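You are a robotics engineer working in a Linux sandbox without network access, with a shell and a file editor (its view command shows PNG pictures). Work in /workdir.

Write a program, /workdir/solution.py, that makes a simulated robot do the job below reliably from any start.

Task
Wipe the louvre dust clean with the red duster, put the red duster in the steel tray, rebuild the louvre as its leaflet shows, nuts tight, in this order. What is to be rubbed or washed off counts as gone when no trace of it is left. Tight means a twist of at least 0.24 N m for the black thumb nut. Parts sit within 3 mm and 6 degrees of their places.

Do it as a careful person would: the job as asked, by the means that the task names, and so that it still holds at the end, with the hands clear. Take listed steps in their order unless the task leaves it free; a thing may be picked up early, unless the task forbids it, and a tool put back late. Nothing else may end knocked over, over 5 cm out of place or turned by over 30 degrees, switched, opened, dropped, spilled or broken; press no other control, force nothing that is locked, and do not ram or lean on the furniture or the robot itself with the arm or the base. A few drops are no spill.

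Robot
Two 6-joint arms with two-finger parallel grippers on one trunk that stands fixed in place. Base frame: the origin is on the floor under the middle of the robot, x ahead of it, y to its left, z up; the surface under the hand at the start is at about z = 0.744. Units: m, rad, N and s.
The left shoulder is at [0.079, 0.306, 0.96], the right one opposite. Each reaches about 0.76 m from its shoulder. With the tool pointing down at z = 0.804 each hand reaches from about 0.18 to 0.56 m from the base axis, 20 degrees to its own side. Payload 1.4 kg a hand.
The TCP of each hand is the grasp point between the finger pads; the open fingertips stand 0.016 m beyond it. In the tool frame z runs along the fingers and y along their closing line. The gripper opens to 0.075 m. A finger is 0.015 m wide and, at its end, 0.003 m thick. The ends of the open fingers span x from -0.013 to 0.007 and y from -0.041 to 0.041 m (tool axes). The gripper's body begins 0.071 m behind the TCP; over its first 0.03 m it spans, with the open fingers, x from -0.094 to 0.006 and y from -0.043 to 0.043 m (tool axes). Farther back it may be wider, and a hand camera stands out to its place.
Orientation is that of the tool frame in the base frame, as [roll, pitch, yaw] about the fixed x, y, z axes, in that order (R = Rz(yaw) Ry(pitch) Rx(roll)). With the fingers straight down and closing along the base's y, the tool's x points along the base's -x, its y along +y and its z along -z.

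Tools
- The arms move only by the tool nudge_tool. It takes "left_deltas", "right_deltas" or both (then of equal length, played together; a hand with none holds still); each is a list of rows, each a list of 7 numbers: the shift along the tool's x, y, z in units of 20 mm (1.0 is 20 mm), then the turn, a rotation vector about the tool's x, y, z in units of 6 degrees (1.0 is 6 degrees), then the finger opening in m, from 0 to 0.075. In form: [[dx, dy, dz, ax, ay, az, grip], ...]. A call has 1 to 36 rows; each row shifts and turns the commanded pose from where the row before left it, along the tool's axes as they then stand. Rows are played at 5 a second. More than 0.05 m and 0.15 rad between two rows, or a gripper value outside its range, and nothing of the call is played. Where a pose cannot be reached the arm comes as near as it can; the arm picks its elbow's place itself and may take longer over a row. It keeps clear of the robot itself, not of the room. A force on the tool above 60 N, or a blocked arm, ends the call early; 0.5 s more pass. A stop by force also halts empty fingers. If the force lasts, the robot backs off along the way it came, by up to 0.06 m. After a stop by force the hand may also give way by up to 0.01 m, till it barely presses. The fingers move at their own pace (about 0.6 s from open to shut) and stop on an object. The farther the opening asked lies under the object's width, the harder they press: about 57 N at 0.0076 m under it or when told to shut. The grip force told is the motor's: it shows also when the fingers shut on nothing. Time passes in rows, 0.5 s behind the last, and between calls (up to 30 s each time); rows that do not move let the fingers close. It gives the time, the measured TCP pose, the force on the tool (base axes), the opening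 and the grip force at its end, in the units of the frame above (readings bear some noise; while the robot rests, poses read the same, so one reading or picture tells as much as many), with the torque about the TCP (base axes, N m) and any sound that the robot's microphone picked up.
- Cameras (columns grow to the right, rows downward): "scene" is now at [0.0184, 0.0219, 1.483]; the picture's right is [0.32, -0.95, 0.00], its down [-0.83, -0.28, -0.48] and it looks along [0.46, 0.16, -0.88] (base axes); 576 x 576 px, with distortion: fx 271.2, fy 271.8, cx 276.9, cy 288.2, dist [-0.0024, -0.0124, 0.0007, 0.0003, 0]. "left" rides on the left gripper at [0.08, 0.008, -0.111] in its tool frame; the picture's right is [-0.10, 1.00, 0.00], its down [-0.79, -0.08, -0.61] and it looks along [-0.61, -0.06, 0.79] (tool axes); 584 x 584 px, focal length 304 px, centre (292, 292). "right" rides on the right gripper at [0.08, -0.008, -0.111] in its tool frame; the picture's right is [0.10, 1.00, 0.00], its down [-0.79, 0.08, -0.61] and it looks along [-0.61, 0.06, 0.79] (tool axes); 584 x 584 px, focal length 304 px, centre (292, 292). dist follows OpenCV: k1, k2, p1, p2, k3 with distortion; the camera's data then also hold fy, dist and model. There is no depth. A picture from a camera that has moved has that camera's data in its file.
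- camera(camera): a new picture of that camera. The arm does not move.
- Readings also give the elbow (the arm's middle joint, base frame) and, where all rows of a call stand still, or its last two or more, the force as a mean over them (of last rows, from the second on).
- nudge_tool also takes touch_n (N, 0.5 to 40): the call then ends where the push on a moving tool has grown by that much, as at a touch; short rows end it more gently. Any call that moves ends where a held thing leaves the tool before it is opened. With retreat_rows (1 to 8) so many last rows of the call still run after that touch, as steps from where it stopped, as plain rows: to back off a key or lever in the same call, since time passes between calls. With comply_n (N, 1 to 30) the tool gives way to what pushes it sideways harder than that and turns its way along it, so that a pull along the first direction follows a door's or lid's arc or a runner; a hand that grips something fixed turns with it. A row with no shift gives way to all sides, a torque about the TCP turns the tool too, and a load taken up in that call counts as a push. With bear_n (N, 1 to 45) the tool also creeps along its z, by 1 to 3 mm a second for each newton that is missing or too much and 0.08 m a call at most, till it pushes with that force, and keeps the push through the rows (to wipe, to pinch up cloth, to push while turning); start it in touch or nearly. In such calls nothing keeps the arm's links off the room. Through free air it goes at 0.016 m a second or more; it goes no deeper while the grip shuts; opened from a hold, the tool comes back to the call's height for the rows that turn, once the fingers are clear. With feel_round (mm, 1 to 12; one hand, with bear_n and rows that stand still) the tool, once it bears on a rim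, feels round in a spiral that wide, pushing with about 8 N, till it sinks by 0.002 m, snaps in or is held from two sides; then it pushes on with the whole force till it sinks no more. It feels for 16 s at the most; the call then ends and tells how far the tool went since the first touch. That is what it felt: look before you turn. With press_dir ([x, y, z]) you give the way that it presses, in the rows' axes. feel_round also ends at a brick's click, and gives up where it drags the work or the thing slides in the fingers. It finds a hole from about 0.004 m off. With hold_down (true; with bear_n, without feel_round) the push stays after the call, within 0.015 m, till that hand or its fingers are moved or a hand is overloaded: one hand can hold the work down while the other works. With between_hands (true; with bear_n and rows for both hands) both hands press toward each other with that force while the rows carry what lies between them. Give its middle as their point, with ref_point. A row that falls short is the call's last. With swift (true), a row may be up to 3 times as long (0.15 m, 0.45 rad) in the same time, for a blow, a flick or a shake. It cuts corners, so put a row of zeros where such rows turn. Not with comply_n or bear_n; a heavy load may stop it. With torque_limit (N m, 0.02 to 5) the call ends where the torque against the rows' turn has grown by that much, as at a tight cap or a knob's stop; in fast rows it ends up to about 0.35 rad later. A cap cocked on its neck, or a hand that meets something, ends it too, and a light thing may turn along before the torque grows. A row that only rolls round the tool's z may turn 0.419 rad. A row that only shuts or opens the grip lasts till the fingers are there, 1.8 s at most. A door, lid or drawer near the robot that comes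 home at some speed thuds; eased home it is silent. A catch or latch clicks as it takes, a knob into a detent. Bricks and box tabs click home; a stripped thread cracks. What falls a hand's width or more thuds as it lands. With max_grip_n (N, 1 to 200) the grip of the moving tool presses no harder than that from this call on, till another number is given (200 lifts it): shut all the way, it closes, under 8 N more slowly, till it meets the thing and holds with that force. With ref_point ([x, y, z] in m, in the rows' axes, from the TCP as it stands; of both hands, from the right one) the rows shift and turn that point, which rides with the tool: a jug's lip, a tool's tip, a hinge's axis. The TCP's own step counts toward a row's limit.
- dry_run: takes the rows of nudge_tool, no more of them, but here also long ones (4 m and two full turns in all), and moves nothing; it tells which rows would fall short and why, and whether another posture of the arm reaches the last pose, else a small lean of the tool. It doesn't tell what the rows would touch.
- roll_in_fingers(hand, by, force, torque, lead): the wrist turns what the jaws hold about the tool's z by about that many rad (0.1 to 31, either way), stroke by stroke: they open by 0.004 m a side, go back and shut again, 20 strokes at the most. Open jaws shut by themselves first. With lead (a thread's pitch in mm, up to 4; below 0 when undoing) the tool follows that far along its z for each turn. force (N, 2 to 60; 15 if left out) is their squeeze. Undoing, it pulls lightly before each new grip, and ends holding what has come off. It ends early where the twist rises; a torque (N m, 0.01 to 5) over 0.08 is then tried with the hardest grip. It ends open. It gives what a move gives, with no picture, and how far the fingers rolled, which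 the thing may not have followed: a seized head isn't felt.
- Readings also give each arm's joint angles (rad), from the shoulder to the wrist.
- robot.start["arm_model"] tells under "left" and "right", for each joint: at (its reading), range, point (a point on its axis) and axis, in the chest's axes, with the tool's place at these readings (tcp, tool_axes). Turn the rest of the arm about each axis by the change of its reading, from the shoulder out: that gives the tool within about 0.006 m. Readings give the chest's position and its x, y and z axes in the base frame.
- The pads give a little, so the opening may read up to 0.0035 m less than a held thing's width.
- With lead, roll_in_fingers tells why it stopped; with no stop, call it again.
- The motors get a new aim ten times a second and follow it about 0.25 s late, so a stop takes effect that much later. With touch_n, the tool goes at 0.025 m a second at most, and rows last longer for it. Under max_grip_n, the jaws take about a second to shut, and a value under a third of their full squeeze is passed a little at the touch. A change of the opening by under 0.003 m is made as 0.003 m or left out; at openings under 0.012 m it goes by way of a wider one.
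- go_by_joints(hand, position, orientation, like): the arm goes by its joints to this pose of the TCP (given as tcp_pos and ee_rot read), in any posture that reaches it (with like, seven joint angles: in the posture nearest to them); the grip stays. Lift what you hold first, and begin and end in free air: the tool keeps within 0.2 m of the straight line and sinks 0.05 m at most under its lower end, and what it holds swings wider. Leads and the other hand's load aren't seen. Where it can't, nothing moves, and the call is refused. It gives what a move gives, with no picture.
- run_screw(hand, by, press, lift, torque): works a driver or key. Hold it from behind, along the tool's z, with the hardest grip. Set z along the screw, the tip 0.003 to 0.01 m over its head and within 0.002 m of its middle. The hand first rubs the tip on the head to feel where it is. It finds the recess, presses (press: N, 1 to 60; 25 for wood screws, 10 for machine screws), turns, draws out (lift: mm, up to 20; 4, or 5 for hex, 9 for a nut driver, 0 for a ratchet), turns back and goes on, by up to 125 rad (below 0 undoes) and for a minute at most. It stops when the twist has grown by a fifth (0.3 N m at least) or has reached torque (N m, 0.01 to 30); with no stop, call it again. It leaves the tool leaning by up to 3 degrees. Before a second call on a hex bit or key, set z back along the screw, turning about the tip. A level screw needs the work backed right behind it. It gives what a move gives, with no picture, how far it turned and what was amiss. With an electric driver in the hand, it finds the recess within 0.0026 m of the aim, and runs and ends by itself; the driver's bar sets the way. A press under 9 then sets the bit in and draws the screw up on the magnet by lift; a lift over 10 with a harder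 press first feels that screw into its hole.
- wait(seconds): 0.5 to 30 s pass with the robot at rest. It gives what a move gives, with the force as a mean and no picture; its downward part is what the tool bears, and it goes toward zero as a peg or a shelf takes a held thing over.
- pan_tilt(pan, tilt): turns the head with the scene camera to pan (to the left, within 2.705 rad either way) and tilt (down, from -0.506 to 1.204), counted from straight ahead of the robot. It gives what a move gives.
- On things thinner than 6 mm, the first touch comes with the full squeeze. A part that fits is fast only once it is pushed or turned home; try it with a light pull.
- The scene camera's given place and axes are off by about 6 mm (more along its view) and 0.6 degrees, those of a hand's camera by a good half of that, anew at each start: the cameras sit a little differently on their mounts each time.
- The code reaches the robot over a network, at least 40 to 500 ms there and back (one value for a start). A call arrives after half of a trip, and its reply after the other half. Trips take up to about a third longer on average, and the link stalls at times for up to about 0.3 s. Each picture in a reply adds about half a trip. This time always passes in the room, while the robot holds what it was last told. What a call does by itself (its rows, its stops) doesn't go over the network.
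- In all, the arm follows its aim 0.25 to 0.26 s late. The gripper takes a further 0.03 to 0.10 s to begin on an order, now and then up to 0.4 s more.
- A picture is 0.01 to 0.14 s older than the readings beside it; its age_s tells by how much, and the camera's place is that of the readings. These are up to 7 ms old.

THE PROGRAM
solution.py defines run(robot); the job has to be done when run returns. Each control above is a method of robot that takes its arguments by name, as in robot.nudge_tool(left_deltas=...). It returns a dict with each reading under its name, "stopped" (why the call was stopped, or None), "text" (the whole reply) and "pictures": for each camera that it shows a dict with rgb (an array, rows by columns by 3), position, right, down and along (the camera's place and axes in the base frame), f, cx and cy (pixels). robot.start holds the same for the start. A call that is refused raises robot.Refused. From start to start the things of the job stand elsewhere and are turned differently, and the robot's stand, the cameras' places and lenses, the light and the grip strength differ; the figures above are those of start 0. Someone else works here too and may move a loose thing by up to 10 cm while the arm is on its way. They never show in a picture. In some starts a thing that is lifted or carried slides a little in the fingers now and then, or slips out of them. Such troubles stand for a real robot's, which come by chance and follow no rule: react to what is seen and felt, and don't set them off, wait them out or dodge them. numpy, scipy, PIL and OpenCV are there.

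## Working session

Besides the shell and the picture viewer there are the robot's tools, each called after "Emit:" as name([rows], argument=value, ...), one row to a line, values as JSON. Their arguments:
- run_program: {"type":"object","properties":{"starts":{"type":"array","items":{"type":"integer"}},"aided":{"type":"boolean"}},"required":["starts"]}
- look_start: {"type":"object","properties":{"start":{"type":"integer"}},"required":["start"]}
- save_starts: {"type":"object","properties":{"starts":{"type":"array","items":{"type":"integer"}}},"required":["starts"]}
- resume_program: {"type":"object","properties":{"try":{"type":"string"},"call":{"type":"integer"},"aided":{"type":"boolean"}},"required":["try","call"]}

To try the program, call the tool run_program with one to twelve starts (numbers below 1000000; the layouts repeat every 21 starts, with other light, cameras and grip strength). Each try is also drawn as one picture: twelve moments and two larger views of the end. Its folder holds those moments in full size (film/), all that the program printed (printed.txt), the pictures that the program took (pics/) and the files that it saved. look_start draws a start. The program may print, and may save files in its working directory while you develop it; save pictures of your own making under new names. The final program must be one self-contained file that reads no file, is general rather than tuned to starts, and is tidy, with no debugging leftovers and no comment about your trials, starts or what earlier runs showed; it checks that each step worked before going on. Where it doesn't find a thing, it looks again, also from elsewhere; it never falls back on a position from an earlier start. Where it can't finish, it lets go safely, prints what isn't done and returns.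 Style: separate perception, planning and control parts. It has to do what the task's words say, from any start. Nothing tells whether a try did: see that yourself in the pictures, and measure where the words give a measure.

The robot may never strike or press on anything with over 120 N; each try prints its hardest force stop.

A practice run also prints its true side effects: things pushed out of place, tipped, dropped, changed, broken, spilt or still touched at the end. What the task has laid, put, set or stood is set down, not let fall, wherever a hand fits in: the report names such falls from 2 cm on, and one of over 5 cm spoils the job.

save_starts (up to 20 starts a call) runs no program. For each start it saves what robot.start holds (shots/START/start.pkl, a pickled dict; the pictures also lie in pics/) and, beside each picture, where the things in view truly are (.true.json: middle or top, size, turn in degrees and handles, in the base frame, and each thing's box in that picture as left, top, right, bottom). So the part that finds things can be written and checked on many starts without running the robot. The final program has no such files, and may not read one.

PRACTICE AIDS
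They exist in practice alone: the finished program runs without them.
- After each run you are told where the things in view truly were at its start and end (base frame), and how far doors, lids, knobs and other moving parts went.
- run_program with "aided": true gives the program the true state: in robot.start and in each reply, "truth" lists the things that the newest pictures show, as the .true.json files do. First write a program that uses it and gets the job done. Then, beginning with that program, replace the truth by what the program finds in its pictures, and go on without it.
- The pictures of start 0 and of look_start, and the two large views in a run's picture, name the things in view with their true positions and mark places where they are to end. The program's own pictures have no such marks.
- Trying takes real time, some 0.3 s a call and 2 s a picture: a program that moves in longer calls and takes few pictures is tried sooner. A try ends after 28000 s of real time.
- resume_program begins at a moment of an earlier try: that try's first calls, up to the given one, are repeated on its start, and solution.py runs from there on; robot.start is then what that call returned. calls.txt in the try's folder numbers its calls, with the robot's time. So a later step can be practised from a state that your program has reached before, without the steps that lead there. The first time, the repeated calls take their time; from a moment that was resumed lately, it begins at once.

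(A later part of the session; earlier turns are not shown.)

Emit:
run_program(starts=[164,159,160,176], aided=true)

```text
start 164: the program ran to its end; ended at 219 s after 100 calls; force stops 0; side effects: none; picture: runs/054_start164/film.png
truly, at the start (base frame, m): red duster middle [0.592, -0.354, 0.757], its own corners [[0.519, -0.312, 0.756], [0.553, -0.388, 0.745], [0.583, -0.448, 0.755], [0.682, -0.345, 0.749]], 43% lying open; louvre dust middle [0.563, -0.055, 0.781], turned -91.0 degrees; steel tray top [0.464, -0.513, 0.748], turned -127.0 degrees; washed vane middle [0.426, 0.269, 0.765], turned -102.0 degrees; washed vane middle [0.42, 0.243, 0.765], turned -102.0 degrees; washed vane middle [0.415, 0.218, 0.765], turned -102.0 degrees; washed vane middle [0.41, 0.192, 0.765], turned -102.0 degrees; washed vane middle [0.404, 0.167, 0.765], turned -102.0 degrees; washed vane middle [0.418, -0.277, 0.765], turned -84.0 degrees; washed vane middle [0.42, -0.303, 0.765], turned -84.0 degrees; washed vane middle [0.423, -0.329, 0.765], turned -84.0 degrees; washed vane middle [0.426, -0.355, 0.765], turned -84.0 degrees; tie bar middle [0.615, -0.13, 0.752], turned -91.0 degrees; trim strip middle [0.474, 0.405, 0.759], turned -1.0 degrees; trim strip middle [0.474, 0.345, 0.759], turned -1.0 degrees; black thumb nut middle [0.417, 0.015, 0.751], turned 46.0 degrees
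truly, at the end (base frame, m): red duster middle [0.468, -0.503, 0.766], its own corners [[0.487, -0.46, 0.749], [0.417, -0.495, 0.749], [0.49, -0.574, 0.751], [0.494, -0.454, 0.754]], 28% lying open; louvre dust middle [0.563, -0.055, 0.781], turned -91.0 degrees; washed vane middle [0.426, 0.269, 0.765], turned -102.0 degrees; washed vane middle [0.42, 0.243, 0.765], turned -102.0 degrees; washed vane middle [0.415, 0.218, 0.765], turned -102.0 degrees; washed vane middle [0.41, 0.192, 0.765], turned -102.0 degrees; washed vane middle [0.404, 0.167, 0.765], turned -102.0 degrees; washed vane middle [0.418, -0.277, 0.765], turned -84.0 degrees; washed vane middle [0.42, -0.303, 0.765], turned -84.0 degrees; washed vane middle [0.423, -0.329, 0.765], turned -84.0 degrees; washed vane middle [0.426, -0.355, 0.765], turned -84.0 degrees; tie bar middle [0.615, -0.13, 0.752], turned -91.0 degrees; trim strip middle [0.474, 0.405, 0.759], turned -1.0 degrees; trim strip middle [0.474, 0.345, 0.759], turned -1.0 degrees; black thumb nut middle [0.417, 0.015, 0.751], turned 46.0 degrees; black thumb nut middle [0.653, 0.211, 0.751], turned -153.0 degrees

start 159: the program ran to its end; ended at 280 s after 122 calls; force stops 0; side effects: none; picture: runs/054_start159/film.png
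truly, at the start (base frame, m): red duster middle [0.709, -0.143, 0.751], its own corners [[0.623, -0.098, 0.769], [0.692, -0.176, 0.74], [0.661, -0.212, 0.736], [0.731, -0.139, 0.736]], 27% lying open; louvre dust middle [0.599, 0.078, 0.772], turned -79.0 degrees; steel tray top [0.547, -0.408, 0.739], turned -88.0 degrees; washed vane middle [0.419, 0.366, 0.756], turned -91.0 degrees; washed vane middle [0.419, 0.34, 0.756], turned -91.0 degrees; washed vane middle [0.419, 0.314, 0.756], turned -91.0 degrees; washed vane middle [0.418, 0.288, 0.756], turned -91.0 degrees; washed vane middle [0.418, 0.262, 0.756], turned -91.0 degrees; washed vane middle [0.474, -0.19, 0.756], turned -73.0 degrees; washed vane middle [0.482, -0.215, 0.756], turned -73.0 degrees; washed vane middle [0.489, -0.24, 0.756], turned -73.0 degrees; washed vane middle [0.496, -0.265, 0.756], turned -73.0 degrees; tie bar middle [0.681, 0.174, 0.743], turned 116.0 degrees; trim strip middle [0.434, 0.521, 0.75], turned 9.0 degrees; trim strip middle [0.444, 0.462, 0.75], turned 9.0 degrees; black thumb nut middle [0.472, 0.02, 0.741], turned 100.0 degrees
truly, at the end (base frame, m): red duster middle [0.557, -0.391, 0.75], its own corners [[0.464, -0.371, 0.748], [0.546, -0.419, 0.754], [0.499, -0.422, 0.74], [0.538, -0.4, 0.74]], 27% lying open; louvre dust middle [0.599, 0.078, 0.772], turned -79.0 degrees; steel tray top [0.547, -0.408, 0.739], turned -88.0 degrees; washed vane middle [0.419, 0.366, 0.756], turned -91.0 degrees; washed vane middle [0.419, 0.34, 0.756], turned -91.0 degrees; washed vane middle [0.419, 0.314, 0.756], turned -91.0 degrees; washed vane middle [0.418, 0.288, 0.756], turned -91.0 degrees; washed vane middle [0.418, 0.262, 0.756], turned -91.0 degrees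; washed vane middle [0.474, -0.19, 0.756], turned -73.0 degrees; washed vane middle [0.482, -0.215, 0.756], turned -73.0 degrees; washed vane middle [0.489, -0.24, 0.756], turned -73.0 degrees; washed vane middle [0.496, -0.265, 0.756], turned -73.0 degrees; tie bar middle [0.681, 0.174, 0.743], turned 116.0 degrees; trim strip middle [0.434, 0.521, 0.75], turned 9.0 degrees; trim strip middle [0.444, 0.462, 0.75], turned 9.0 degrees; black thumb nut middle [0.472, 0.02, 0.741], turned 100.0 degrees

start 160: the program ran to its end; ended at 265 s after 134 calls; force stops 0; side effects: none; picture: runs/054_start160/film.png
truly, at the start (base frame, m): red duster middle [0.49, -0.432, 0.762], its own corners [[0.479, -0.394, 0.741], [0.42, -0.403, 0.746], [0.492, -0.489, 0.746], [0.521, -0.402, 0.748]], 22% lying open; louvre dust middle [0.479, -0.126, 0.777], turned -99.0 degrees; steel tray top [0.308, -0.564, 0.745], turned -80.0 degrees; washed vane middle [0.343, 0.228, 0.761], turned -96.0 degrees; washed vane middle [0.34, 0.202, 0.761], turned -96.0 degrees; washed vane middle [0.337, 0.176, 0.761], turned -96.0 degrees; washed vane middle [0.334, 0.151, 0.761], turned -96.0 degrees; washed vane middle [0.331, 0.125, 0.761], turned -96.0 degrees; washed vane middle [0.26, -0.325, 0.761], turned -101.0 degrees; washed vane middle [0.255, -0.35, 0.761], turned -101.0 degrees; washed vane middle [0.251, -0.376, 0.761], turned -101.0 degrees; washed vane middle [0.246, -0.401, 0.761], turned -101.0 degrees; tie bar middle [0.561, -0.162, 0.749], turned -99.0 degrees; trim strip middle [0.456, 0.33, 0.756], turned -5.0 degrees; trim strip middle [0.451, 0.27, 0.756], turned -5.0 degrees; black thumb nut middle [0.537, 0.423, 0.747], turned -156.0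 degrees
truly, at the end (base frame, m): red duster middle [0.286, -0.562, 0.764], its own corners [[0.263, -0.505, 0.747], [0.245, -0.508, 0.745], [0.286, -0.625, 0.749], [0.297, -0.571, 0.745]], 20% lying open; steel tray top [0.308, -0.564, 0.745], turned -80.0 degrees; washed vane middle [0.343, 0.228, 0.761], turned -96.0 degrees; washed vane middle [0.34, 0.202, 0.761], turned -96.0 degrees; washed vane middle [0.337, 0.176, 0.761], turned -96.0 degrees; washed vane middle [0.334, 0.151, 0.761], turned -96.0 degrees; washed vane middle [0.331, 0.125, 0.761], turned -96.0 degrees; washed vane middle [0.26, -0.325, 0.761], turned -101.0 degrees; washed vane middle [0.255, -0.35, 0.761], turned -101.0 degrees; washed vane middle [0.251, -0.376, 0.761], turned -101.0 degrees; washed vane middle [0.246, -0.401, 0.761], turned -101.0 degrees; tie bar middle [0.561, -0.162, 0.749], turned -99.0 degrees; trim strip middle [0.456, 0.33, 0.756], turned -5.0 degrees; trim strip middle [0.451, 0.27, 0.756], turned -5.0 degrees; black thumb nut middle [0.537, 0.423, 0.747], turned -156.0 degrees; black thumb nut middle [0.554, 0.126, 0.747], turned 164.0 degrees

start 176: the program ran to its end; ended at 262 s after 105 calls; force stops 0; side effects: none; picture: runs/054_start176/film.png
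truly, at the start (base frame, m): red duster middle [0.556, -0.166, 0.751], its own corners [[0.514, -0.14, 0.735], [0.482, -0.171, 0.734], [0.519, -0.19, 0.736], [0.608, -0.193, 0.738]], 33% lying open; louvre dust middle [0.54, 0.153, 0.77], turned -103.0 degrees; steel tray top [0.268, -0.258, 0.738], turned -85.0 degrees; washed vane middle [0.473, 0.499, 0.755], turned -105.0 degrees; washed vane middle [0.466, 0.474, 0.755], turned -105.0 degrees; washed vane middle [0.459, 0.449, 0.755], turned -105.0 degrees; washed vane middle [0.452, 0.424, 0.755], turned -105.0 degrees; washed vane middle [0.445, 0.399, 0.755], turned -105.0 degrees; washed vane middle [0.327, -0.034, 0.755], turned -99.0 degrees; washed vane middle [0.323, -0.06, 0.755], turned -99.0 degrees; washed vane middle [0.319, -0.085, 0.755], turned -99.0 degrees; washed vane middle [0.315, -0.111, 0.755], turned -99.0 degrees; tie bar middle [0.634, 0.099, 0.742], turned 62.0 degrees; trim strip middle [0.586, 0.602, 0.749], turned -9.0 degrees; trim strip middle [0.577, 0.543, 0.749], turned -9.0 degrees; black thumb nut middle [0.375, 0.163, 0.74], turned -3.0 degrees
truly, at the end (base frame, m): red duster middle [0.282, -0.26, 0.754], its own corners [[0.276, -0.191, 0.76], [0.223, -0.226, 0.738], [0.28, -0.273, 0.739], [0.349, -0.247, 0.743]], 30% lying open; steel tray top [0.268, -0.258, 0.738], turned -85.0 degrees; washed vane middle [0.473, 0.499, 0.755], turned -105.0 degrees; washed vane middle [0.466, 0.474, 0.755], turned -105.0 degrees; washed vane middle [0.459, 0.449, 0.755], turned -105.0 degrees; washed vane middle [0.452, 0.424, 0.755], turned -105.0 degrees; washed vane middle [0.445, 0.399, 0.755], turned -105.0 degrees; washed vane middle [0.327, -0.034, 0.755], turned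 -99.0 degrees; washed vane middle [0.323, -0.06, 0.755], turned -99.0 degrees; washed vane middle [0.319, -0.085, 0.755], turned -99.0 degrees; washed vane middle [0.315, -0.111, 0.755], turned -99.0 degrees; tie bar middle [0.634, 0.099, 0.742], turned 62.0 degrees; trim strip middle [0.586, 0.602, 0.749], turned -9.0 degrees; trim strip middle [0.577, 0.543, 0.749], turned -9.0 degrees; black thumb nut middle [0.375, 0.163, 0.74], turned -3.0 degrees; black thumb nut middle [0.668, 0.321, 0.74], turned -62.0 degrees
```

```bash
cd /workdir; for s in 164 159 160 176; do echo == $s; grep -E "wiped|TRUEDUST|dust left|TROUBLE|STOPPED|MOVED" runs/054_start$s/log.txt | cut -c1-130 | tr '\n' ';' | sed -E "s/\[\{'size': \[0.22, 0.04, 0.001\]//g" | cut -c1-1500; echo; done
```

```text
== 164
[29] wiped [ 129.8 -133.5  141.3] yaw 37.3 tilt 41.9 roll -0.7;[31]   TRUEDUST 1.0 }];[33]   TRUEDUST 0.85 }];[35]   TRUEDUST 1.0 }];[37]   TRUEDUST 0.25 }];[39]   TRUEDUST 0.99 }];[39] dust left False;[40]   TRUEDUST 0.67 }];[46] wiped [ 134.9 -137.1  139.8] yaw 37.4 tilt 42.6 roll -0.5;[48]   TRUEDUST 1.0 }];[50]   TRUEDUST 0.85 }];[52]   TRUEDUST 1.0 }];[54]   TRUEDUST 0.25 }];[56]   TRUEDUST 0.99 }];[56] dust left False;[57]   TRUEDUST 0.69 }];[63] wiped [ 134.4 -130.6  140.4] yaw 37.8 tilt 43.2 roll -0.6;[65]   TRUEDUST 1.0 }];[67]   TRUEDUST 0.85 }];[69]   TRUEDUST 1.0 }];[71]   TRUEDUST 0.25 }];[73]   TRUEDUST 0.99 }];[73] dust left False;[74]   TRUEDUST 0.66 }];[80] wiped [ 137.3 -129.3  139.3] yaw 37.9 tilt 43.8 roll -1.0;[82]   TRUEDUST 1.0 }];[84]   TRUEDUST 0.8 }];[86]   TRUEDUST 1.0 }];[88]   TRUEDUST 0.23 }];[90]   TRUEDUST 0.99 }];[90] dust left False;[91]   TRUEDUST 0.69 }];[100]   TRUEDUST 1.0 }];

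== 159
[51] wiped [ 123.3 -133.6  138.6] yaw -75.4 tilt 0.1 roll 56.8;[53]   TRUEDUST 1.0 }];[55]   TRUEDUST 0.64 }];[57]   TRUEDUST 1.0 }];[59]   TRUEDUST 0.38 }];[61]   TRUEDUST 1.0 }];[61] dust left False;[62]   TRUEDUST 0.37 }];[68] wiped [ 123.6 -129.8  138.8] yaw -75.2 tilt 0.2 roll 57.7;[70]   TRUEDUST 1.0 }];[72]   TRUEDUST 0.66 }];[74]   TRUEDUST 1.0 }];[76]   TRUEDUST 0.45 }];[78]   TRUEDUST 1.0 }];[78] dust left False;[79]   TRUEDUST 0.37 }];[85] wiped [ 125.2 -129.   138.5] yaw -74.9 tilt 0.2 roll 58.7;[87]   TRUEDUST 1.0 }];[89]   TRUEDUST 0.67 }];[91]   TRUEDUST 1.0 }];[93]   TRUEDUST 0.41 }];[95]   TRUEDUST 1.0 }];[95] dust left False;[96]   TRUEDUST 0.38 }];[102] wiped [ 128.4 -129.5  138.3] yaw -75.0 tilt 0.1 roll 58.9;[104]   TRUEDUST 1.0 }];[106]   TRUEDUST 0.67 }];[108]   TRUEDUST 1.0 }];[110]   TRUEDUST 0.45 }];[112]   TRUEDUST 1.0 }];[112] dust left False;[113]   TRUEDUST 0.37 }];[122]   TRUEDUST 1.0 }];

== 160
[29] wiped [ 135.5 -128.7  140.5] yaw 21.3 tilt 22.6 roll 0.5;[31]   TRUEDUST 1.0 }];[33]   TRUEDUST 0.54 }];[35]   TRUEDUST 1.0 }];[37]   TRUEDUST 0.43 }];[39]   TRUEDUST 1.0 }];[39] dust left False;[46] wiped [ 138.8 -124.8  139.4] yaw 22.3 tilt 23.2 roll 1.0;[56] dust left False;[63] wiped [ 140.7 -123.2  139.2] yaw 22.3 tilt 24.3 roll 1.1;[73] dust left False;[80] wiped [ 146.  -122.7  141.2] yaw 22.1 tilt 24.5 roll 1.0;[90] dust left False;[100] TROUBLE the duster does not lie inside the tray;[117] TROUBLE the duster does not lie inside the tray;

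== 176
[56] wiped [ 133.  -129.3  138.6] yaw 2.6 tilt 21.5 roll 0.7;[58]   TRUEDUST 1.0 }];[60]   TRUEDUST 1.0 }];[62]   TRUEDUST 0.71 }];[62] dust left False;[69] wiped [ 136.9 -128.   138. ] yaw 2.9 tilt 22.4 roll 0.3;[73] dust left False;[80] wiped [ 140.3 -129.7  139.7] yaw 3.2 tilt 23.0 roll 0.1;[84] dust left False;[88]   MOVED tray [ -43. -464.] by [-0.  0.  8.] 0;[89]   MOVED tray [ -43. -464.] by [ 0. -0. -8.] None;[90]   MOVED tray [ -43. -464.] by [-0.  0.  8.] 0;[91]   MOVED tray [ -43. -464.] by [ 0. -0. -8.] None;[91]   MOVED tray [ -43. -464.] by [-0.  0.  8.] 0;[91] wiped [ 138.1 -128.1  140.3] yaw 2.9 tilt 22.9 roll 0.1;[92]   MOVED tray [ -43. -464.] by [ 0. -0. -8.] None;[95] dust left False;[97]   MOVED tray [ -43. -464.] by [-0.  0.  8.] 0;[98]   MOVED tray [ -43. -464.] by [ 0. -0. -8.] None;[98]   MOVED tray [ -43. -464.] by [-0.  0.  8.] 0;[99]   MOVED tray [ -43. -464.] by [ 0. -0. -8.] None;[99]   MOVED tray [ -43. -464.] by [-0.  0.  8.] 0;[100]   MOVED tray [ -43. -464.] by [ 0. -0. -8.] None;[100]   MOVED tray [ -43. -464.] by [-0.  0.  8.] 0;[101]   MOVED tray [ -43. -464.] by [ 0. -0. -8.] None;[101]   MOVED tray [ -43. -464.] by [-0.  0.  8.] 0;[102]   MOVED tray [ -43. -464.] by [ 0. -0. -8.] None;[102]   MOVED tray [ -43. -464.] by [-0.  0.  8.] 0;[103]   MOVED tray [ -43. -464.] by [ 0. -0. -8.] None;[103]   MOVED tray [ -43. -464.] by [-0.  0.  8.] 0;[104]   MOVED tray [ -43. -464.] by [ 0. -0. -8.] None;[104]   MOVED tray [ -43. -464.] by [-0.  0
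```

```bash
cd /workdir && cat > dev/t82.py <<'E'
from dv import *
# rectified band strips with stretched contrast: run n1,n2,...
out=[]
U,V=np.meshgrid(np.arange(162,106,-0.25),np.arange(135,-135,-0.25),indexing='ij')
P=np.c_[U.ravel(),V.ravel(),np.zeros(U.size)]*MM
for run,ns in zip(sys.argv[1::2],sys.argv[2::2]):
  D=data(run)
  for r in D['pics']:
    if str(r['n']) not in ns.split(','): continue
    p=getpic(run,r)
    px=p.project(P).reshape(*U.shape,2).astype(np.float32)
    o=cv2.remap(p.raw.astype(np.float32),px[...,0],px[...,1],cv2.INTER_CUBIC)
    o=cv2.GaussianBlur(o,(0,0),2.5)
    red=o[...,0]>1.3*o[...,2];ok=(o.sum(2)>20)&~red
    blue=ok&(U>122)&(U<152)&(abs(V)<88);white=ok&(U<117)&(U>108)
    mb=np.median(o[blue],0) if blue.any() else np.ones(3)*80;mw=np.median(o[white],0) if white.any() else np.ones(3)*200
    isw=o.sum(2)>(mb.sum()+mw.sum())/2
    e=np.where(isw[...,None],170+(o-mw)*6,110+(o-mb)*6)
    out.append(label(np.clip(e,0,255).astype(np.uint8),f"{run[-3:]} {r['n']} {r['cam']}"))
Image.fromarray(np.vstack(out)).save('/workdir/v/a.png')
E
cd dev && python t82.py 054_start164 15,82,86,90 054_start159 53,57,104,108,112
```

```text
(no output)
```

View /workdir/v/a.png

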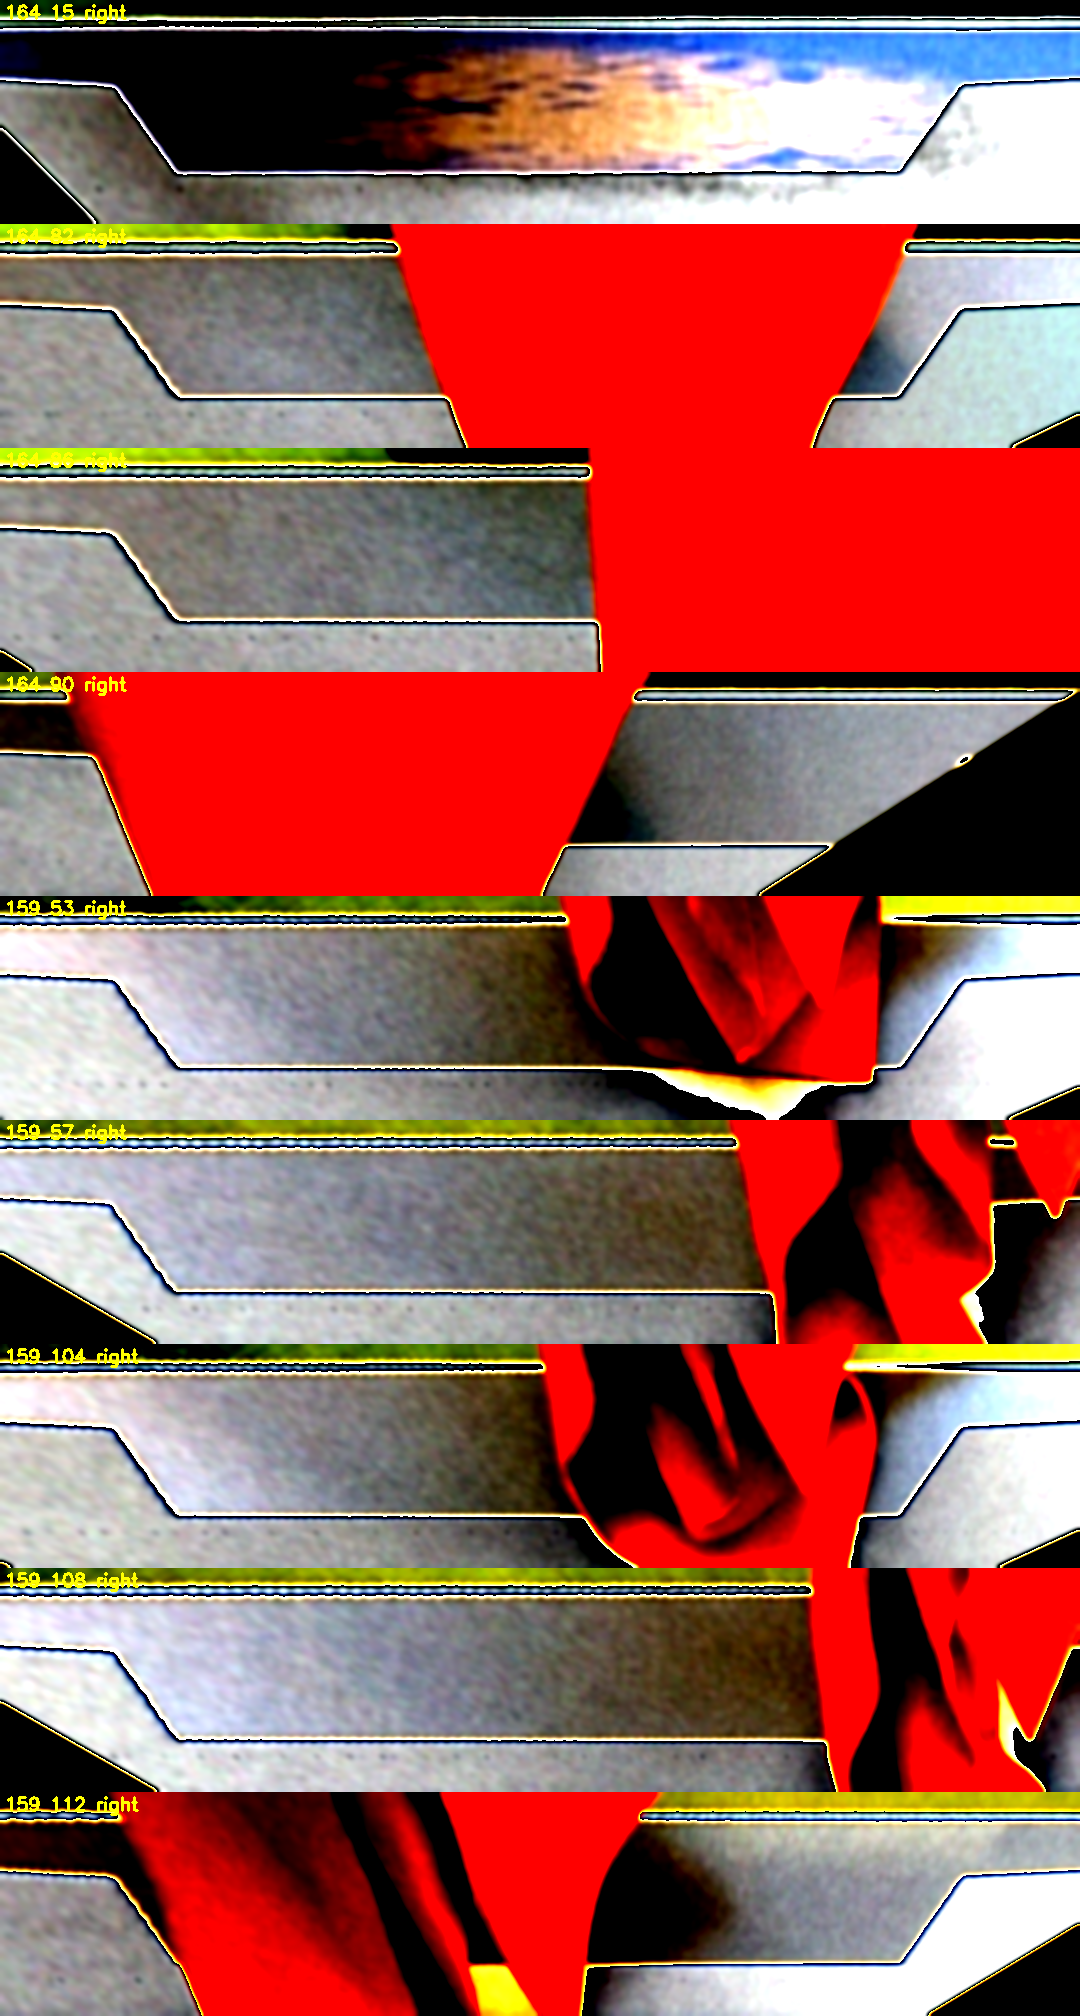

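```bash
cd /workdir && grep -n "def within_reach" -A12 src/6*.py | cut -c1-220; grep -n "^STUDS\|^SLOTS\|^STRIP\|^FRAME\|^DUSTER" src/*.py | cut -c1-250; grep -n "def on_fingertips" -A5 src/*.py | cut -c1-200
cat > dev/x4.py <<'E'
def _listed(w): return any(t['name']=='louvre dust' for t in w.robot.last.get('truth',[]))
def _wipe(self):
    w=self.wiper;w.fetch_for(w.stroke_ends());w.wipe(0.004);w.wipe(0.007);arm=w.arm
    self.workplace.scene_picture();LOG('XX two wipes',_listed(self.workplace))
    zig=lambda s:[(u,s*v) for u,vs in ((120,(70,145)),(130,(145,70)),(140,(70,145)),(150,(145,70))) for v in vs]
    tests=[('left',zig(1)),('right',zig(-1)),('near',[(116,-132),(116,132),(120,132),(120,-132)]),('far',[(150,-132),(150,132),(154,132),(154,-132)])]
    k=int(self.robot.t*1000)%4;tests=tests[k:]+tests[:k]
    for name,lanes in tests*2:
        if not _listed(self.workplace): break
        lanes=np.array(lanes)*MM;axes,cost=leaning(self.room,arm,np.c_[lanes,np.full(len(lanes),0.008)])
        if np.isinf(cost): axes=leaning(self.room,arm,w.stroke_ends())[0]
        wr=lambda T:within_reach(arm.calibration,T)
        self.workplace.travel(arm,w.aloft(on_fingertips(np.array([0.06,lanes[0,1]/2,0]),axes)),w.load())
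        arm.press(wr(on_fingertips(np.r_[lanes[0],0.012],axes)),step=0.015)
        for a,b in zip(lanes,lanes[1:]):
            path=np.linspace(a,b,int(norm(b-a)/0.02)+2)[1:]
            T=on_fingertips(np.c_[path,np.full(len(path),-0.007)],axes)
            if np.isinf(cost): T=np.array([wr(t) for t in T])
            arm.play(arm.led(T));LOG('XX  at',(b*1000).round(),(arm.miss(T[-1])*SC).round(1)[3:],arm.force,_listed(self.workplace))
        self.workplace.scene_picture()
        arm.glide(w.aloft(arm.tool),step=0.02)
        self.workplace.scene_picture();LOG('XX',name,round(cost,1),TL(arm.tool),_listed(self.workplace))
Job.wipe=_wipe
E
python dev/build.py log.py job.py x4.py "STEPS=lambda s:s[:2]"
```

```text
src/65_grasps.py:136:def within_reach(calibration, tool):
src/65_grasps.py-137-    """The pose, drawn toward the shoulder as far as it takes to reach it."""
src/65_grasps.py-138-    inward = -rot_about(2, heading_to(calibration, place_of(tool)))[:, 0]
src/65_grasps.py-139-    tools = shifted(tool, np.outer(np.arange(0, 0.2, 0.005), inward))
src/65_grasps.py-140-    return tools[np.argmax(calibration.kinematics.slack(calibration.rough_joints(tools)) > 0.03)]
src/65_grasps.py-141-
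src/65_grasps.py-142-
src/65_grasps.py-143-def lifted(room, calibration, tool, load):
src/65_grasps.py-144-    """The pose to which a hand lifts its load: up, and out from under the robot's platform."""
src/65_grasps.py-145-    platform = room.platform
src/65_grasps.py-146-    beneath = platform.half[0] + 0.025 - apply(inv(platform.middle) @ tool, load)[:, 0].min()
src/65_grasps.py-147-    return within_reach(calibration, shifted(tool, HOVER * UP + max(beneath, 0) * platform.middle[:3, 0]))
src/65_grasps.py-148-
src/20_shapes.py:9:SLOTS = np.arange(4, -5, -1) * 28 * MM
src/20_shapes.py:10:STUDS = np.array([(87.5, 148.5), (87.5, -148.5), (-87.5, 148.5), (-87.5, -148.5)]) * MM
src/20_shapes.py:160:FRAME = Shape(["light"], frame_edges(), 5 * MM, 2)
src/20_shapes.py:161:FRAME_BLOCKS = [Box.between(*np.array(limits) * MM) for limits in (
src/20_shapes.py:164:FRAME_CORE = [Box(raised(block.middle, block.half[2] - 0.005), 2 * block.half) for block in FRAME_BLOCKS]
src/20_shapes.py:166:FRAME_FEET = [Box(pose([u, v, TABLE + 0.006]), (0.026, 0.018, 0.006)) for u in (-0.057, 0.112) for v in (-0.173, 0.173)]
src/20_shapes.py:172:STRIP = Part("trim strip", ["bluish"], (326, 29, 6), holes=[(-148.5, 4), (148.5, 4)],
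src/20_shapes.py:176:DUSTER = Part("duster", [], (130, 130, 35))
src/65_grasps.py:184:def on_fingertips(points, axes):
src/65_grasps.py-185-    return pose(points - axes @ [0, 0, Hand.TIP], axes)
src/65_grasps.py-186-
src/65_grasps.py-187-
src/65_grasps.py-188-class Pinch:
src/65_grasps.py-189-    """The best way for an arm to pinch up the duster, as near its middle as it can."""
```

Emit:
run_program(starts=[164,159,143,117], aided=true)

```text
start 164: the program ran to its end; ended at 255 s after 133 calls; force stops 0; side effects: none; picture: runs/055_start164/film.png
truly, at the start (base frame, m): red duster middle [0.592, -0.354, 0.757], its own corners [[0.519, -0.312, 0.756], [0.553, -0.388, 0.745], [0.583, -0.448, 0.755], [0.682, -0.345, 0.749]], 43% lying open; louvre dust middle [0.563, -0.055, 0.781], turned -91.0 degrees; steel tray top [0.464, -0.513, 0.748], turned -127.0 degrees; washed vane middle [0.426, 0.269, 0.765], turned -102.0 degrees; washed vane middle [0.42, 0.243, 0.765], turned -102.0 degrees; washed vane middle [0.415, 0.218, 0.765], turned -102.0 degrees; washed vane middle [0.41, 0.192, 0.765], turned -102.0 degrees; washed vane middle [0.404, 0.167, 0.765], turned -102.0 degrees; washed vane middle [0.418, -0.277, 0.765], turned -84.0 degrees; washed vane middle [0.42, -0.303, 0.765], turned -84.0 degrees; washed vane middle [0.423, -0.329, 0.765], turned -84.0 degrees; washed vane middle [0.426, -0.355, 0.765], turned -84.0 degrees; tie bar middle [0.615, -0.13, 0.752], turned -91.0 degrees; trim strip middle [0.474, 0.405, 0.759], turned -1.0 degrees; trim strip middle [0.474, 0.345, 0.759], turned -1.0 degrees; black thumb nut middle [0.417, 0.015, 0.751], turned 46.0 degrees
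truly, at the end (base frame, m): red duster middle [0.588, -0.342, 0.762], its own corners [[0.55, -0.26, 0.747], [0.518, -0.322, 0.749], [0.605, -0.35, 0.745], [0.619, -0.292, 0.745]], 27% lying open; louvre dust middle [0.563, -0.055, 0.781], turned -91.0 degrees; steel tray top [0.464, -0.513, 0.748], turned -127.0 degrees; washed vane middle [0.426, 0.269, 0.765], turned -102.0 degrees; washed vane middle [0.42, 0.243, 0.765], turned -102.0 degrees; washed vane middle [0.415, 0.218, 0.765], turned -102.0 degrees; washed vane middle [0.41, 0.192, 0.765], turned -102.0 degrees; washed vane middle [0.404, 0.167, 0.765], turned -102.0 degrees; washed vane middle [0.418, -0.277, 0.765], turned -84.0 degrees; washed vane middle [0.42, -0.303, 0.765], turned -84.0 degrees; washed vane middle [0.423, -0.329, 0.765], turned -84.0 degrees; washed vane middle [0.426, -0.355, 0.765], turned -84.0 degrees; tie bar middle [0.615, -0.13, 0.752], turned -91.0 degrees; trim strip middle [0.474, 0.405, 0.759], turned -1.0 degrees; trim strip middle [0.474, 0.345, 0.759], turned -1.0 degrees; black thumb nut middle [0.417, 0.015, 0.751], turned 46.0 degrees

start 159: the program ran to its end; ended at 319 s after 156 calls; force stops 0; side effects: none; picture: runs/055_start159/film.png
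truly, at the start (base frame, m): red duster middle [0.709, -0.143, 0.751], its own corners [[0.623, -0.098, 0.769], [0.692, -0.176, 0.74], [0.661, -0.212, 0.736], [0.731, -0.139, 0.736]], 27% lying open; louvre dust middle [0.599, 0.078, 0.772], turned -79.0 degrees; steel tray top [0.547, -0.408, 0.739], turned -88.0 degrees; washed vane middle [0.419, 0.366, 0.756], turned -91.0 degrees; washed vane middle [0.419, 0.34, 0.756], turned -91.0 degrees; washed vane middle [0.419, 0.314, 0.756], turned -91.0 degrees; washed vane middle [0.418, 0.288, 0.756], turned -91.0 degrees; washed vane middle [0.418, 0.262, 0.756], turned -91.0 degrees; washed vane middle [0.474, -0.19, 0.756], turned -73.0 degrees; washed vane middle [0.482, -0.215, 0.756], turned -73.0 degrees; washed vane middle [0.489, -0.24, 0.756], turned -73.0 degrees; washed vane middle [0.496, -0.265, 0.756], turned -73.0 degrees; tie bar middle [0.681, 0.174, 0.743], turned 116.0 degrees; trim strip middle [0.434, 0.521, 0.75], turned 9.0 degrees; trim strip middle [0.444, 0.462, 0.75], turned 9.0 degrees; black thumb nut middle [0.472, 0.02, 0.741], turned 100.0 degrees
truly, at the end (base frame, m): red duster middle [0.658, -0.174, 0.751], its own corners [[0.642, -0.123, 0.736], [0.642, -0.209, 0.749], [0.586, -0.22, 0.746], [0.672, -0.197, 0.736]], 21% lying open; louvre dust middle [0.599, 0.078, 0.772], turned -79.0 degrees; steel tray top [0.547, -0.408, 0.739], turned -88.0 degrees; washed vane middle [0.419, 0.366, 0.756], turned -91.0 degrees; washed vane middle [0.419, 0.34, 0.756], turned -91.0 degrees; washed vane middle [0.419, 0.314, 0.756], turned -91.0 degrees; washed vane middle [0.418, 0.288, 0.756], turned -91.0 degrees; washed vane middle [0.418, 0.262, 0.756], turned -91.0 degrees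; washed vane middle [0.474, -0.19, 0.756], turned -73.0 degrees; washed vane middle [0.482, -0.215, 0.756], turned -73.0 degrees; washed vane middle [0.489, -0.24, 0.756], turned -73.0 degrees; washed vane middle [0.496, -0.265, 0.756], turned -73.0 degrees; tie bar middle [0.681, 0.174, 0.743], turned 116.0 degrees; trim strip middle [0.434, 0.521, 0.75], turned 9.0 degrees; trim strip middle [0.444, 0.462, 0.75], turned 9.0 degrees; black thumb nut middle [0.472, 0.02, 0.741], turned 100.0 degrees

start 143: the program ran to its end; ended at 276 s after 149 calls; force stops 0; side effects: none; picture: runs/055_start143/film.png
truly, at the start (base frame, m): red duster middle [0.592, -0.354, 0.757], its own corners [[0.52, -0.311, 0.756], [0.553, -0.388, 0.745], [0.584, -0.448, 0.755], [0.682, -0.345, 0.749]], 43% lying open; louvre dust middle [0.563, -0.054, 0.781], turned -91.0 degrees; steel tray top [0.464, -0.512, 0.748], turned -127.0 degrees; washed vane middle [0.426, 0.269, 0.765], turned -102.0 degrees; washed vane middle [0.42, 0.243, 0.765], turned -102.0 degrees; washed vane middle [0.415, 0.218, 0.765], turned -102.0 degrees; washed vane middle [0.409, 0.192, 0.765], turned -102.0 degrees; washed vane middle [0.404, 0.167, 0.765], turned -102.0 degrees; washed vane middle [0.418, -0.277, 0.765], turned -84.0 degrees; washed vane middle [0.421, -0.303, 0.765], turned -84.0 degrees; washed vane middle [0.423, -0.329, 0.765], turned -84.0 degrees; washed vane middle [0.426, -0.354, 0.765], turned -84.0 degrees; tie bar middle [0.615, -0.129, 0.752], turned -91.0 degrees; trim strip middle [0.474, 0.405, 0.759], turned -1.0 degrees; trim strip middle [0.473, 0.345, 0.759], turned -1.0 degrees; black thumb nut middle [0.417, 0.015, 0.751], turned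 46.0 degrees
truly, at the end (base frame, m): red duster middle [0.585, -0.345, 0.763], its own corners [[0.532, -0.303, 0.746], [0.541, -0.332, 0.763], [0.569, -0.402, 0.746], [0.614, -0.293, 0.752]], 28% lying open; louvre dust middle [0.563, -0.054, 0.781], turned -91.0 degrees; steel tray top [0.464, -0.512, 0.748], turned -127.0 degrees; washed vane middle [0.426, 0.269, 0.765], turned -102.0 degrees; washed vane middle [0.42, 0.243, 0.765], turned -102.0 degrees; washed vane middle [0.415, 0.218, 0.765], turned -102.0 degrees; washed vane middle [0.409, 0.192, 0.765], turned -102.0 degrees; washed vane middle [0.404, 0.167, 0.765], turned -102.0 degrees; washed vane middle [0.418, -0.277, 0.765], turned -84.0 degrees; washed vane middle [0.421, -0.303, 0.765], turned -84.0 degrees; washed vane middle [0.423, -0.329, 0.765], turned -84.0 degrees; washed vane middle [0.426, -0.354, 0.765], turned -84.0 degrees; tie bar middle [0.615, -0.129, 0.752], turned -91.0 degrees; trim strip middle [0.474, 0.405, 0.759], turned -1.0 degrees; trim strip middle [0.473, 0.345, 0.759], turned -1.0 degrees; black thumb nut middle [0.417, 0.015, 0.751], turned 46.0 degrees

start 117: the program ran to its end; ended at 357 s after 159 calls; force stops 0; side effects: none; picture: runs/055_start117/film.png
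truly, at the start (base frame, m): red duster middle [0.709, -0.142, 0.751], its own corners [[0.623, -0.098, 0.769], [0.692, -0.176, 0.74], [0.661, -0.212, 0.736], [0.731, -0.139, 0.736]], 27% lying open; louvre dust middle [0.599, 0.079, 0.772], turned -79.0 degrees; steel tray top [0.547, -0.408, 0.739], turned -88.0 degrees; washed vane middle [0.419, 0.367, 0.756], turned -91.0 degrees; washed vane middle [0.419, 0.341, 0.756], turned -91.0 degrees; washed vane middle [0.418, 0.315, 0.756], turned -91.0 degrees; washed vane middle [0.418, 0.289, 0.756], turned -91.0 degrees; washed vane middle [0.418, 0.263, 0.756], turned -91.0 degrees; washed vane middle [0.474, -0.19, 0.756], turned -73.0 degrees; washed vane middle [0.482, -0.215, 0.756], turned -73.0 degrees; washed vane middle [0.489, -0.24, 0.756], turned -73.0 degrees; washed vane middle [0.497, -0.265, 0.756], turned -73.0 degrees; tie bar middle [0.68, 0.174, 0.743], turned 116.0 degrees; trim strip middle [0.434, 0.521, 0.75], turned 9.0 degrees; trim strip middle [0.444, 0.462, 0.75], turned 9.0 degrees; black thumb nut middle [0.472, 0.021, 0.741], turned 100.0 degrees
truly, at the end (base frame, m): red duster middle [0.689, -0.148, 0.749], its own corners [[0.648, -0.119, 0.738], [0.684, -0.211, 0.754], [0.677, -0.236, 0.745], [0.67, -0.095, 0.736]], 21% lying open; louvre dust middle [0.599, 0.079, 0.772], turned -79.0 degrees; steel tray top [0.547, -0.408, 0.739], turned -88.0 degrees; washed vane middle [0.419, 0.367, 0.756], turned -91.0 degrees; washed vane middle [0.419, 0.341, 0.756], turned -91.0 degrees; washed vane middle [0.418, 0.315, 0.756], turned -91.0 degrees; washed vane middle [0.418, 0.289, 0.756], turned -91.0 degrees; washed vane middle [0.418, 0.263, 0.756], turned -91.0 degrees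; washed vane middle [0.474, -0.19, 0.756], turned -73.0 degrees; washed vane middle [0.482, -0.215, 0.756], turned -73.0 degrees; washed vane middle [0.489, -0.24, 0.756], turned -73.0 degrees; washed vane middle [0.497, -0.265, 0.756], turned -73.0 degrees; tie bar middle [0.68, 0.174, 0.743], turned 116.0 degrees; trim strip middle [0.434, 0.521, 0.75], turned 9.0 degrees; trim strip middle [0.444, 0.462, 0.75], turned 9.0 degrees; black thumb nut middle [0.472, 0.021, 0.741], turned 100.0 degrees
```

```bash
cd /workdir; for s in 164 159; do echo == $s; grep -E "XX|TROUBLE|STOPPED" runs/055_start$s/log.txt | cut -c1-130 | head -26; done
```

```text
== 164
[36] XX two wipes True
[40] XX  at [120. 145.] [ 8.9  3.6 14.4] [-4.6 -4.6  3.2] True
[41] XX  at [130. 145.] [ 5.7  6.  13.8] [-7.  -5.9  3.6] True
[42] XX  at [130.  70.] [ 7.5  7.8 15. ] [2.2 2.2 1.2] True
[43] XX  at [140.  70.] [ 8.2  4.3 14.2] [-4.3 -1.2  3. ] True
[44] XX  at [140. 145.] [ 8.3  4.3 14.1] [-4.3 -4.2  2.2] True
[45] XX  at [150. 145.] [ 5.7  5.6 14.3] [-4.4 -2.9  1.7] True
[46] XX  at [150.  70.] [ 9.6  8.5 15. ] [3.3 2.6 1.9] True
[49] XX left 1.4 [147.7  69.3 137.3] yaw 38.1 tilt 48.1 roll 0.2 True
[53] XX  at [ 120. -145.] [ 9.3  5.8 11.4] [3.8 2.  2.2] True
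[54] XX  at [ 130. -145.] [ 6.3  3.1 10.5] [-7.  -0.9  4.1] True
[55] XX  at [130. -70.] [ 9.2 -0.2 10.7] [-6.9 -2.4  2.6] True
[56] XX  at [140. -70.] [ 6.5  1.6 10.6] [-4.3 -1.8  2.7] True
[57] XX  at [ 140. -145.] [ 8.8  5.2 11.7] [5.2 1.6 1.7] True
[58] XX  at [ 150. -145.] [ 5.3  4.  10.4] [-3.2 -0.4  2.7] True
[59] XX  at [150. -70.] [ 6.7 -0.2 10.6] [ 3.  -0.4  4.5] True
[62] XX right 0.2 [142.  -75.7 140.9] yaw 19.4 tilt 22.0 roll -0.7 True
[66] XX  at [116. 132.] [ 7.1  2.4 12.3] [-6.3 -4.9  2.2] True
[67] XX  at [120. 132.] [ 5.7  4.  12.3] [-4.5 -2.8  1.7] True
[68] XX  at [ 120. -132.] [12.8  6.6 12.5] [0.9 1.4 1.1] True
[71] XX near 0.8 [ 124.4 -129.8  139.4] yaw 38.9 tilt 38.1 roll -0.2 True
[75] XX  at [150. 132.] [ 9.3  3.1 12.8] [-5.1 -4.6  2.8] True
[76] XX  at [154. 132.] [ 7.3  5.  12.7] [-5.6 -3.3  2.9] True
[77] XX  at [ 154. -132.] [ 9.3  4.1 12.6] [-1.5 -0.3  3.2] True
[80] XX far 1.2 [ 151.9 -134.3  138.7] yaw 37.2 tilt 43.3 roll -0.4 True
[84] XX  at [120. 145.] [ 4.9  2.3 13.8] [-4.4 -4.3  1.2] True
== 159
[58] XX two wipes True
[63] XX  at [120. 145.] [ 7.5 -8.5  9. ] [-4.5 -6.3  4.1] True
[64] XX  at [130. 145.] [ 6.8 -5.3  8.6] [-7.3 -8.8  4.2] True
[65] XX  at [130.  70.] [ 4.6  2.9 10.6] [ 3.5  3.3 -0.7] True
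[66] XX  at [140.  70.] [3.3 1.3 9.5] [-5.7 -3.9  4. ] True
[67] XX  at [140. 145.] [ 4.1 -2.4  7.8] [-7.4 -8.3  3.6] True
[68] XX  at [150. 145.] [ 3.5  1.8 10.2] [-5.4 -5.   2.8] True
[69] XX  at [150.  70.] [3.4 2.8 9.5] [ 4.4  3.9 -0.6] True
[72] XX left 5.7 [143.4  59.8 135.4] yaw 144.8 tilt -0.3 roll -61.5 True
[76] XX  at [ 120. -145.] [ 9.2  4.4 13.6] [4.3 3.  0.2] True
[77] XX  at [ 130. -145.] [ 7.   3.  12.3] [-4.4 -1.4  3.1] True
[78] XX  at [130. -70.] [ 7.1  2.8 10.4] [-5.5 -3.5  3. ] True
[79] XX  at [140. -70.] [ 4.5  3.3 10.2] [-4.9 -2.9  2. ] True
[80] XX  at [ 140. -145.] [ 7.6  4.4 12.6] [4.1 2.9 0.3] True
[81] XX  at [ 150. -145.] [ 5.2  4.1 10.8] [-7.5 -2.7  2.9] True
[82] XX  at [150. -70.] [ 6.7  0.6 11.2] [-3.7 -2.2  2.8] True
[85] XX right 1.4 [143.  -71.7 136. ] yaw 18.7 tilt 46.6 roll -0.7 True
[89] XX  at [116. 132.] [ 5.2 -6.8  6.9] [-4.  -5.7  2.2] True
[90] XX  at [120. 132.] [ 5.7 -5.2  8.2] [-5.9 -6.9  2.5] True
[91] XX  at [ 120. -132.] [ 7.5  1.7 11.7] [ 2.5  2.1 -0.8] True
[94] XX near 4.5 [ 116.  -138.   137.9] yaw 125.5 tilt -0.2 roll -52.1 True
[98] XX  at [150. 132.] [  9.5 -17.6   7.3] [ -7.6 -11.6   4.3] True
[99] XX  at [154. 132.] [  7.9 -11.8   7.8] [-5.2 -7.7  3.6] True
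[100] XX  at [ 154. -132.] [ 4.2  4.2 13.3] [ 2.5  2.5 -1.2] True
[103] XX far 5.7 [ 142.6 -135.6  137.3] yaw 124.8 tilt -0.4 roll -61.7 True
[107] XX  at [120. 145.] [ 8.7 -9.5  9.2] [-0.9 -3.2  2.6] True
```

```bash
cd /workdir && for s in 164 159 117 143 160 176 171; do l=$((s%21)); n=$((2100+l)); echo -n "start $s layout $l (shot $n, $((n%21))): "; grep -l "louvre dust" shots/$n/pics/*.true.json | xargs -n1 basename | tr '\n' ' '; echo; done; grep -c "pic left" runs/053_start{164,117,159,171,160}/log.txt runs/054_start176/log.txt
```

```text
start 164 layout 17 (shot 2117, 17): 000_left.true.json 000_right.true.json 000_scene.true.json 
start 159 layout 12 (shot 2112, 12): 000_left.true.json 000_right.true.json 000_scene.true.json 
start 117 layout 12 (shot 2112, 12): 000_left.true.json 000_right.true.json 000_scene.true.json 
start 143 layout 17 (shot 2117, 17): 000_left.true.json 000_right.true.json 000_scene.true.json 
start 160 layout 13 (shot 2113, 13): 000_left.true.json 000_right.true.json 000_scene.true.json 
start 176 layout 8 (shot 2108, 8): 000_left.true.json 000_right.true.json 000_scene.true.json 
start 171 layout 3 (shot 2103, 3): 000_left.true.json 000_right.true.json 000_scene.true.json 
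runs/053_start164/log.txt:0
runs/053_start117/log.txt:0
runs/053_start159/log.txt:0
runs/053_start171/log.txt:11
runs/053_start160/log.txt:0
runs/054_start176/log.txt:15
```

```bash
cd /workdir && cat > /tmp/e.py <<'E'
import sys;sys.path.insert(0,'/workdir/dev')
from ed import *
sub('90',('''        for depth in (0.003, 0.006, 0.009):
            self.wiper.fetch_for(self.wiper.stroke_ends())
            self.wiper.wipe(depth)
            if not self.wiper.dust_left():
                return
        raise Trouble("some dust is still to be seen")
''','''        """The last film of dust hardly shows, so the band is gone over twice before it is looked at."""
        for depth in (0.005, 0.01):
            self.wiper.fetch_for(self.wiper.stroke_ends())
            self.wiper.wipe(depth)
        if not self.wiper.has_duster():
            raise Trouble("the duster slipped from the fingers")
        if self.wiper.dust_left():
            raise Trouble("some dust is still to be seen")
'''))
sub('85',('''        """Lands the duster on the far rail so that it trails inward, and strokes to and fro along the band."""
''','''        """Lands the duster on the far rail so that it trails inward, and strokes to and fro along the band.

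        Bearing down makes the soft arm give way outward, so the strokes are aimed inward as well as below the rail.
        """
'''),
('''np.c_[path, np.full(len(path), -depth)], axes)))''','''np.c_[path, np.zeros(len(path))] - (0.8 * depth, 0, depth), axes)))'''))
E
python /tmp/e.py
python - <<'E'
s=open('/workdir/dev/job.py').read()
i=s.index('def _dustin')
s=s[:i]+'''def _dustin(c,p,*a,**k):
    if 'fresh' not in _H: return
    _H['fresh'].add(a[0].name if a and isinstance(a[0],Arm) else 'scene')
    if len(_H['fresh'])==3:
        if any(t['name']=='louvre dust' for t in c.robot.last.get('truth',[])): LOG('  TRUEDUST',round(p.shows(BAND).mean(),2))
wrap_method(Workplace,'picture',_dustin);wrap_method(Workplace,'scene_picture',_dustin)
wrap_method(Wiper,'wipe',lambda s,r,*a:_H.__setitem__('fresh',set()))
'''
open('/workdir/dev/job.py','w').write(s)
E
cat > dev/x4.py <<'E'
def _listed(w): return any(t['name']=='louvre dust' for t in w.robot.last.get('truth',[]))
def _wipe(self):
    w=self.wiper;w.fetch_for(w.stroke_ends());arm=w.arm;L=Wiper.LANES
    self.robot.camera(camera=self.workplace.other(arm).name)
    seen=[]
    wrap_method(Workplace,'picture',lambda c,p,*a:seen.append((round(p.shows(BAND).mean(),1),_listed(c))))
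    ends=w.stroke_ends();w.stroke_ends=lambda:ends
    for depth in (0.005,0.01):
      for i in range(4):
        w.LANES=L[2*i:2*i+2];w.wipe(depth)
        self.workplace.scene_picture();seen.clear();r=w.dust_left();LOG('XX',depth,i,'mine',r,seen)
        if not any(s[1] for s in seen): return
Job.wipe=_wipe
E
python dev/build.py log.py job.py x4.py "STEPS=lambda s:s[:2]"
```

```text
(no output)
```

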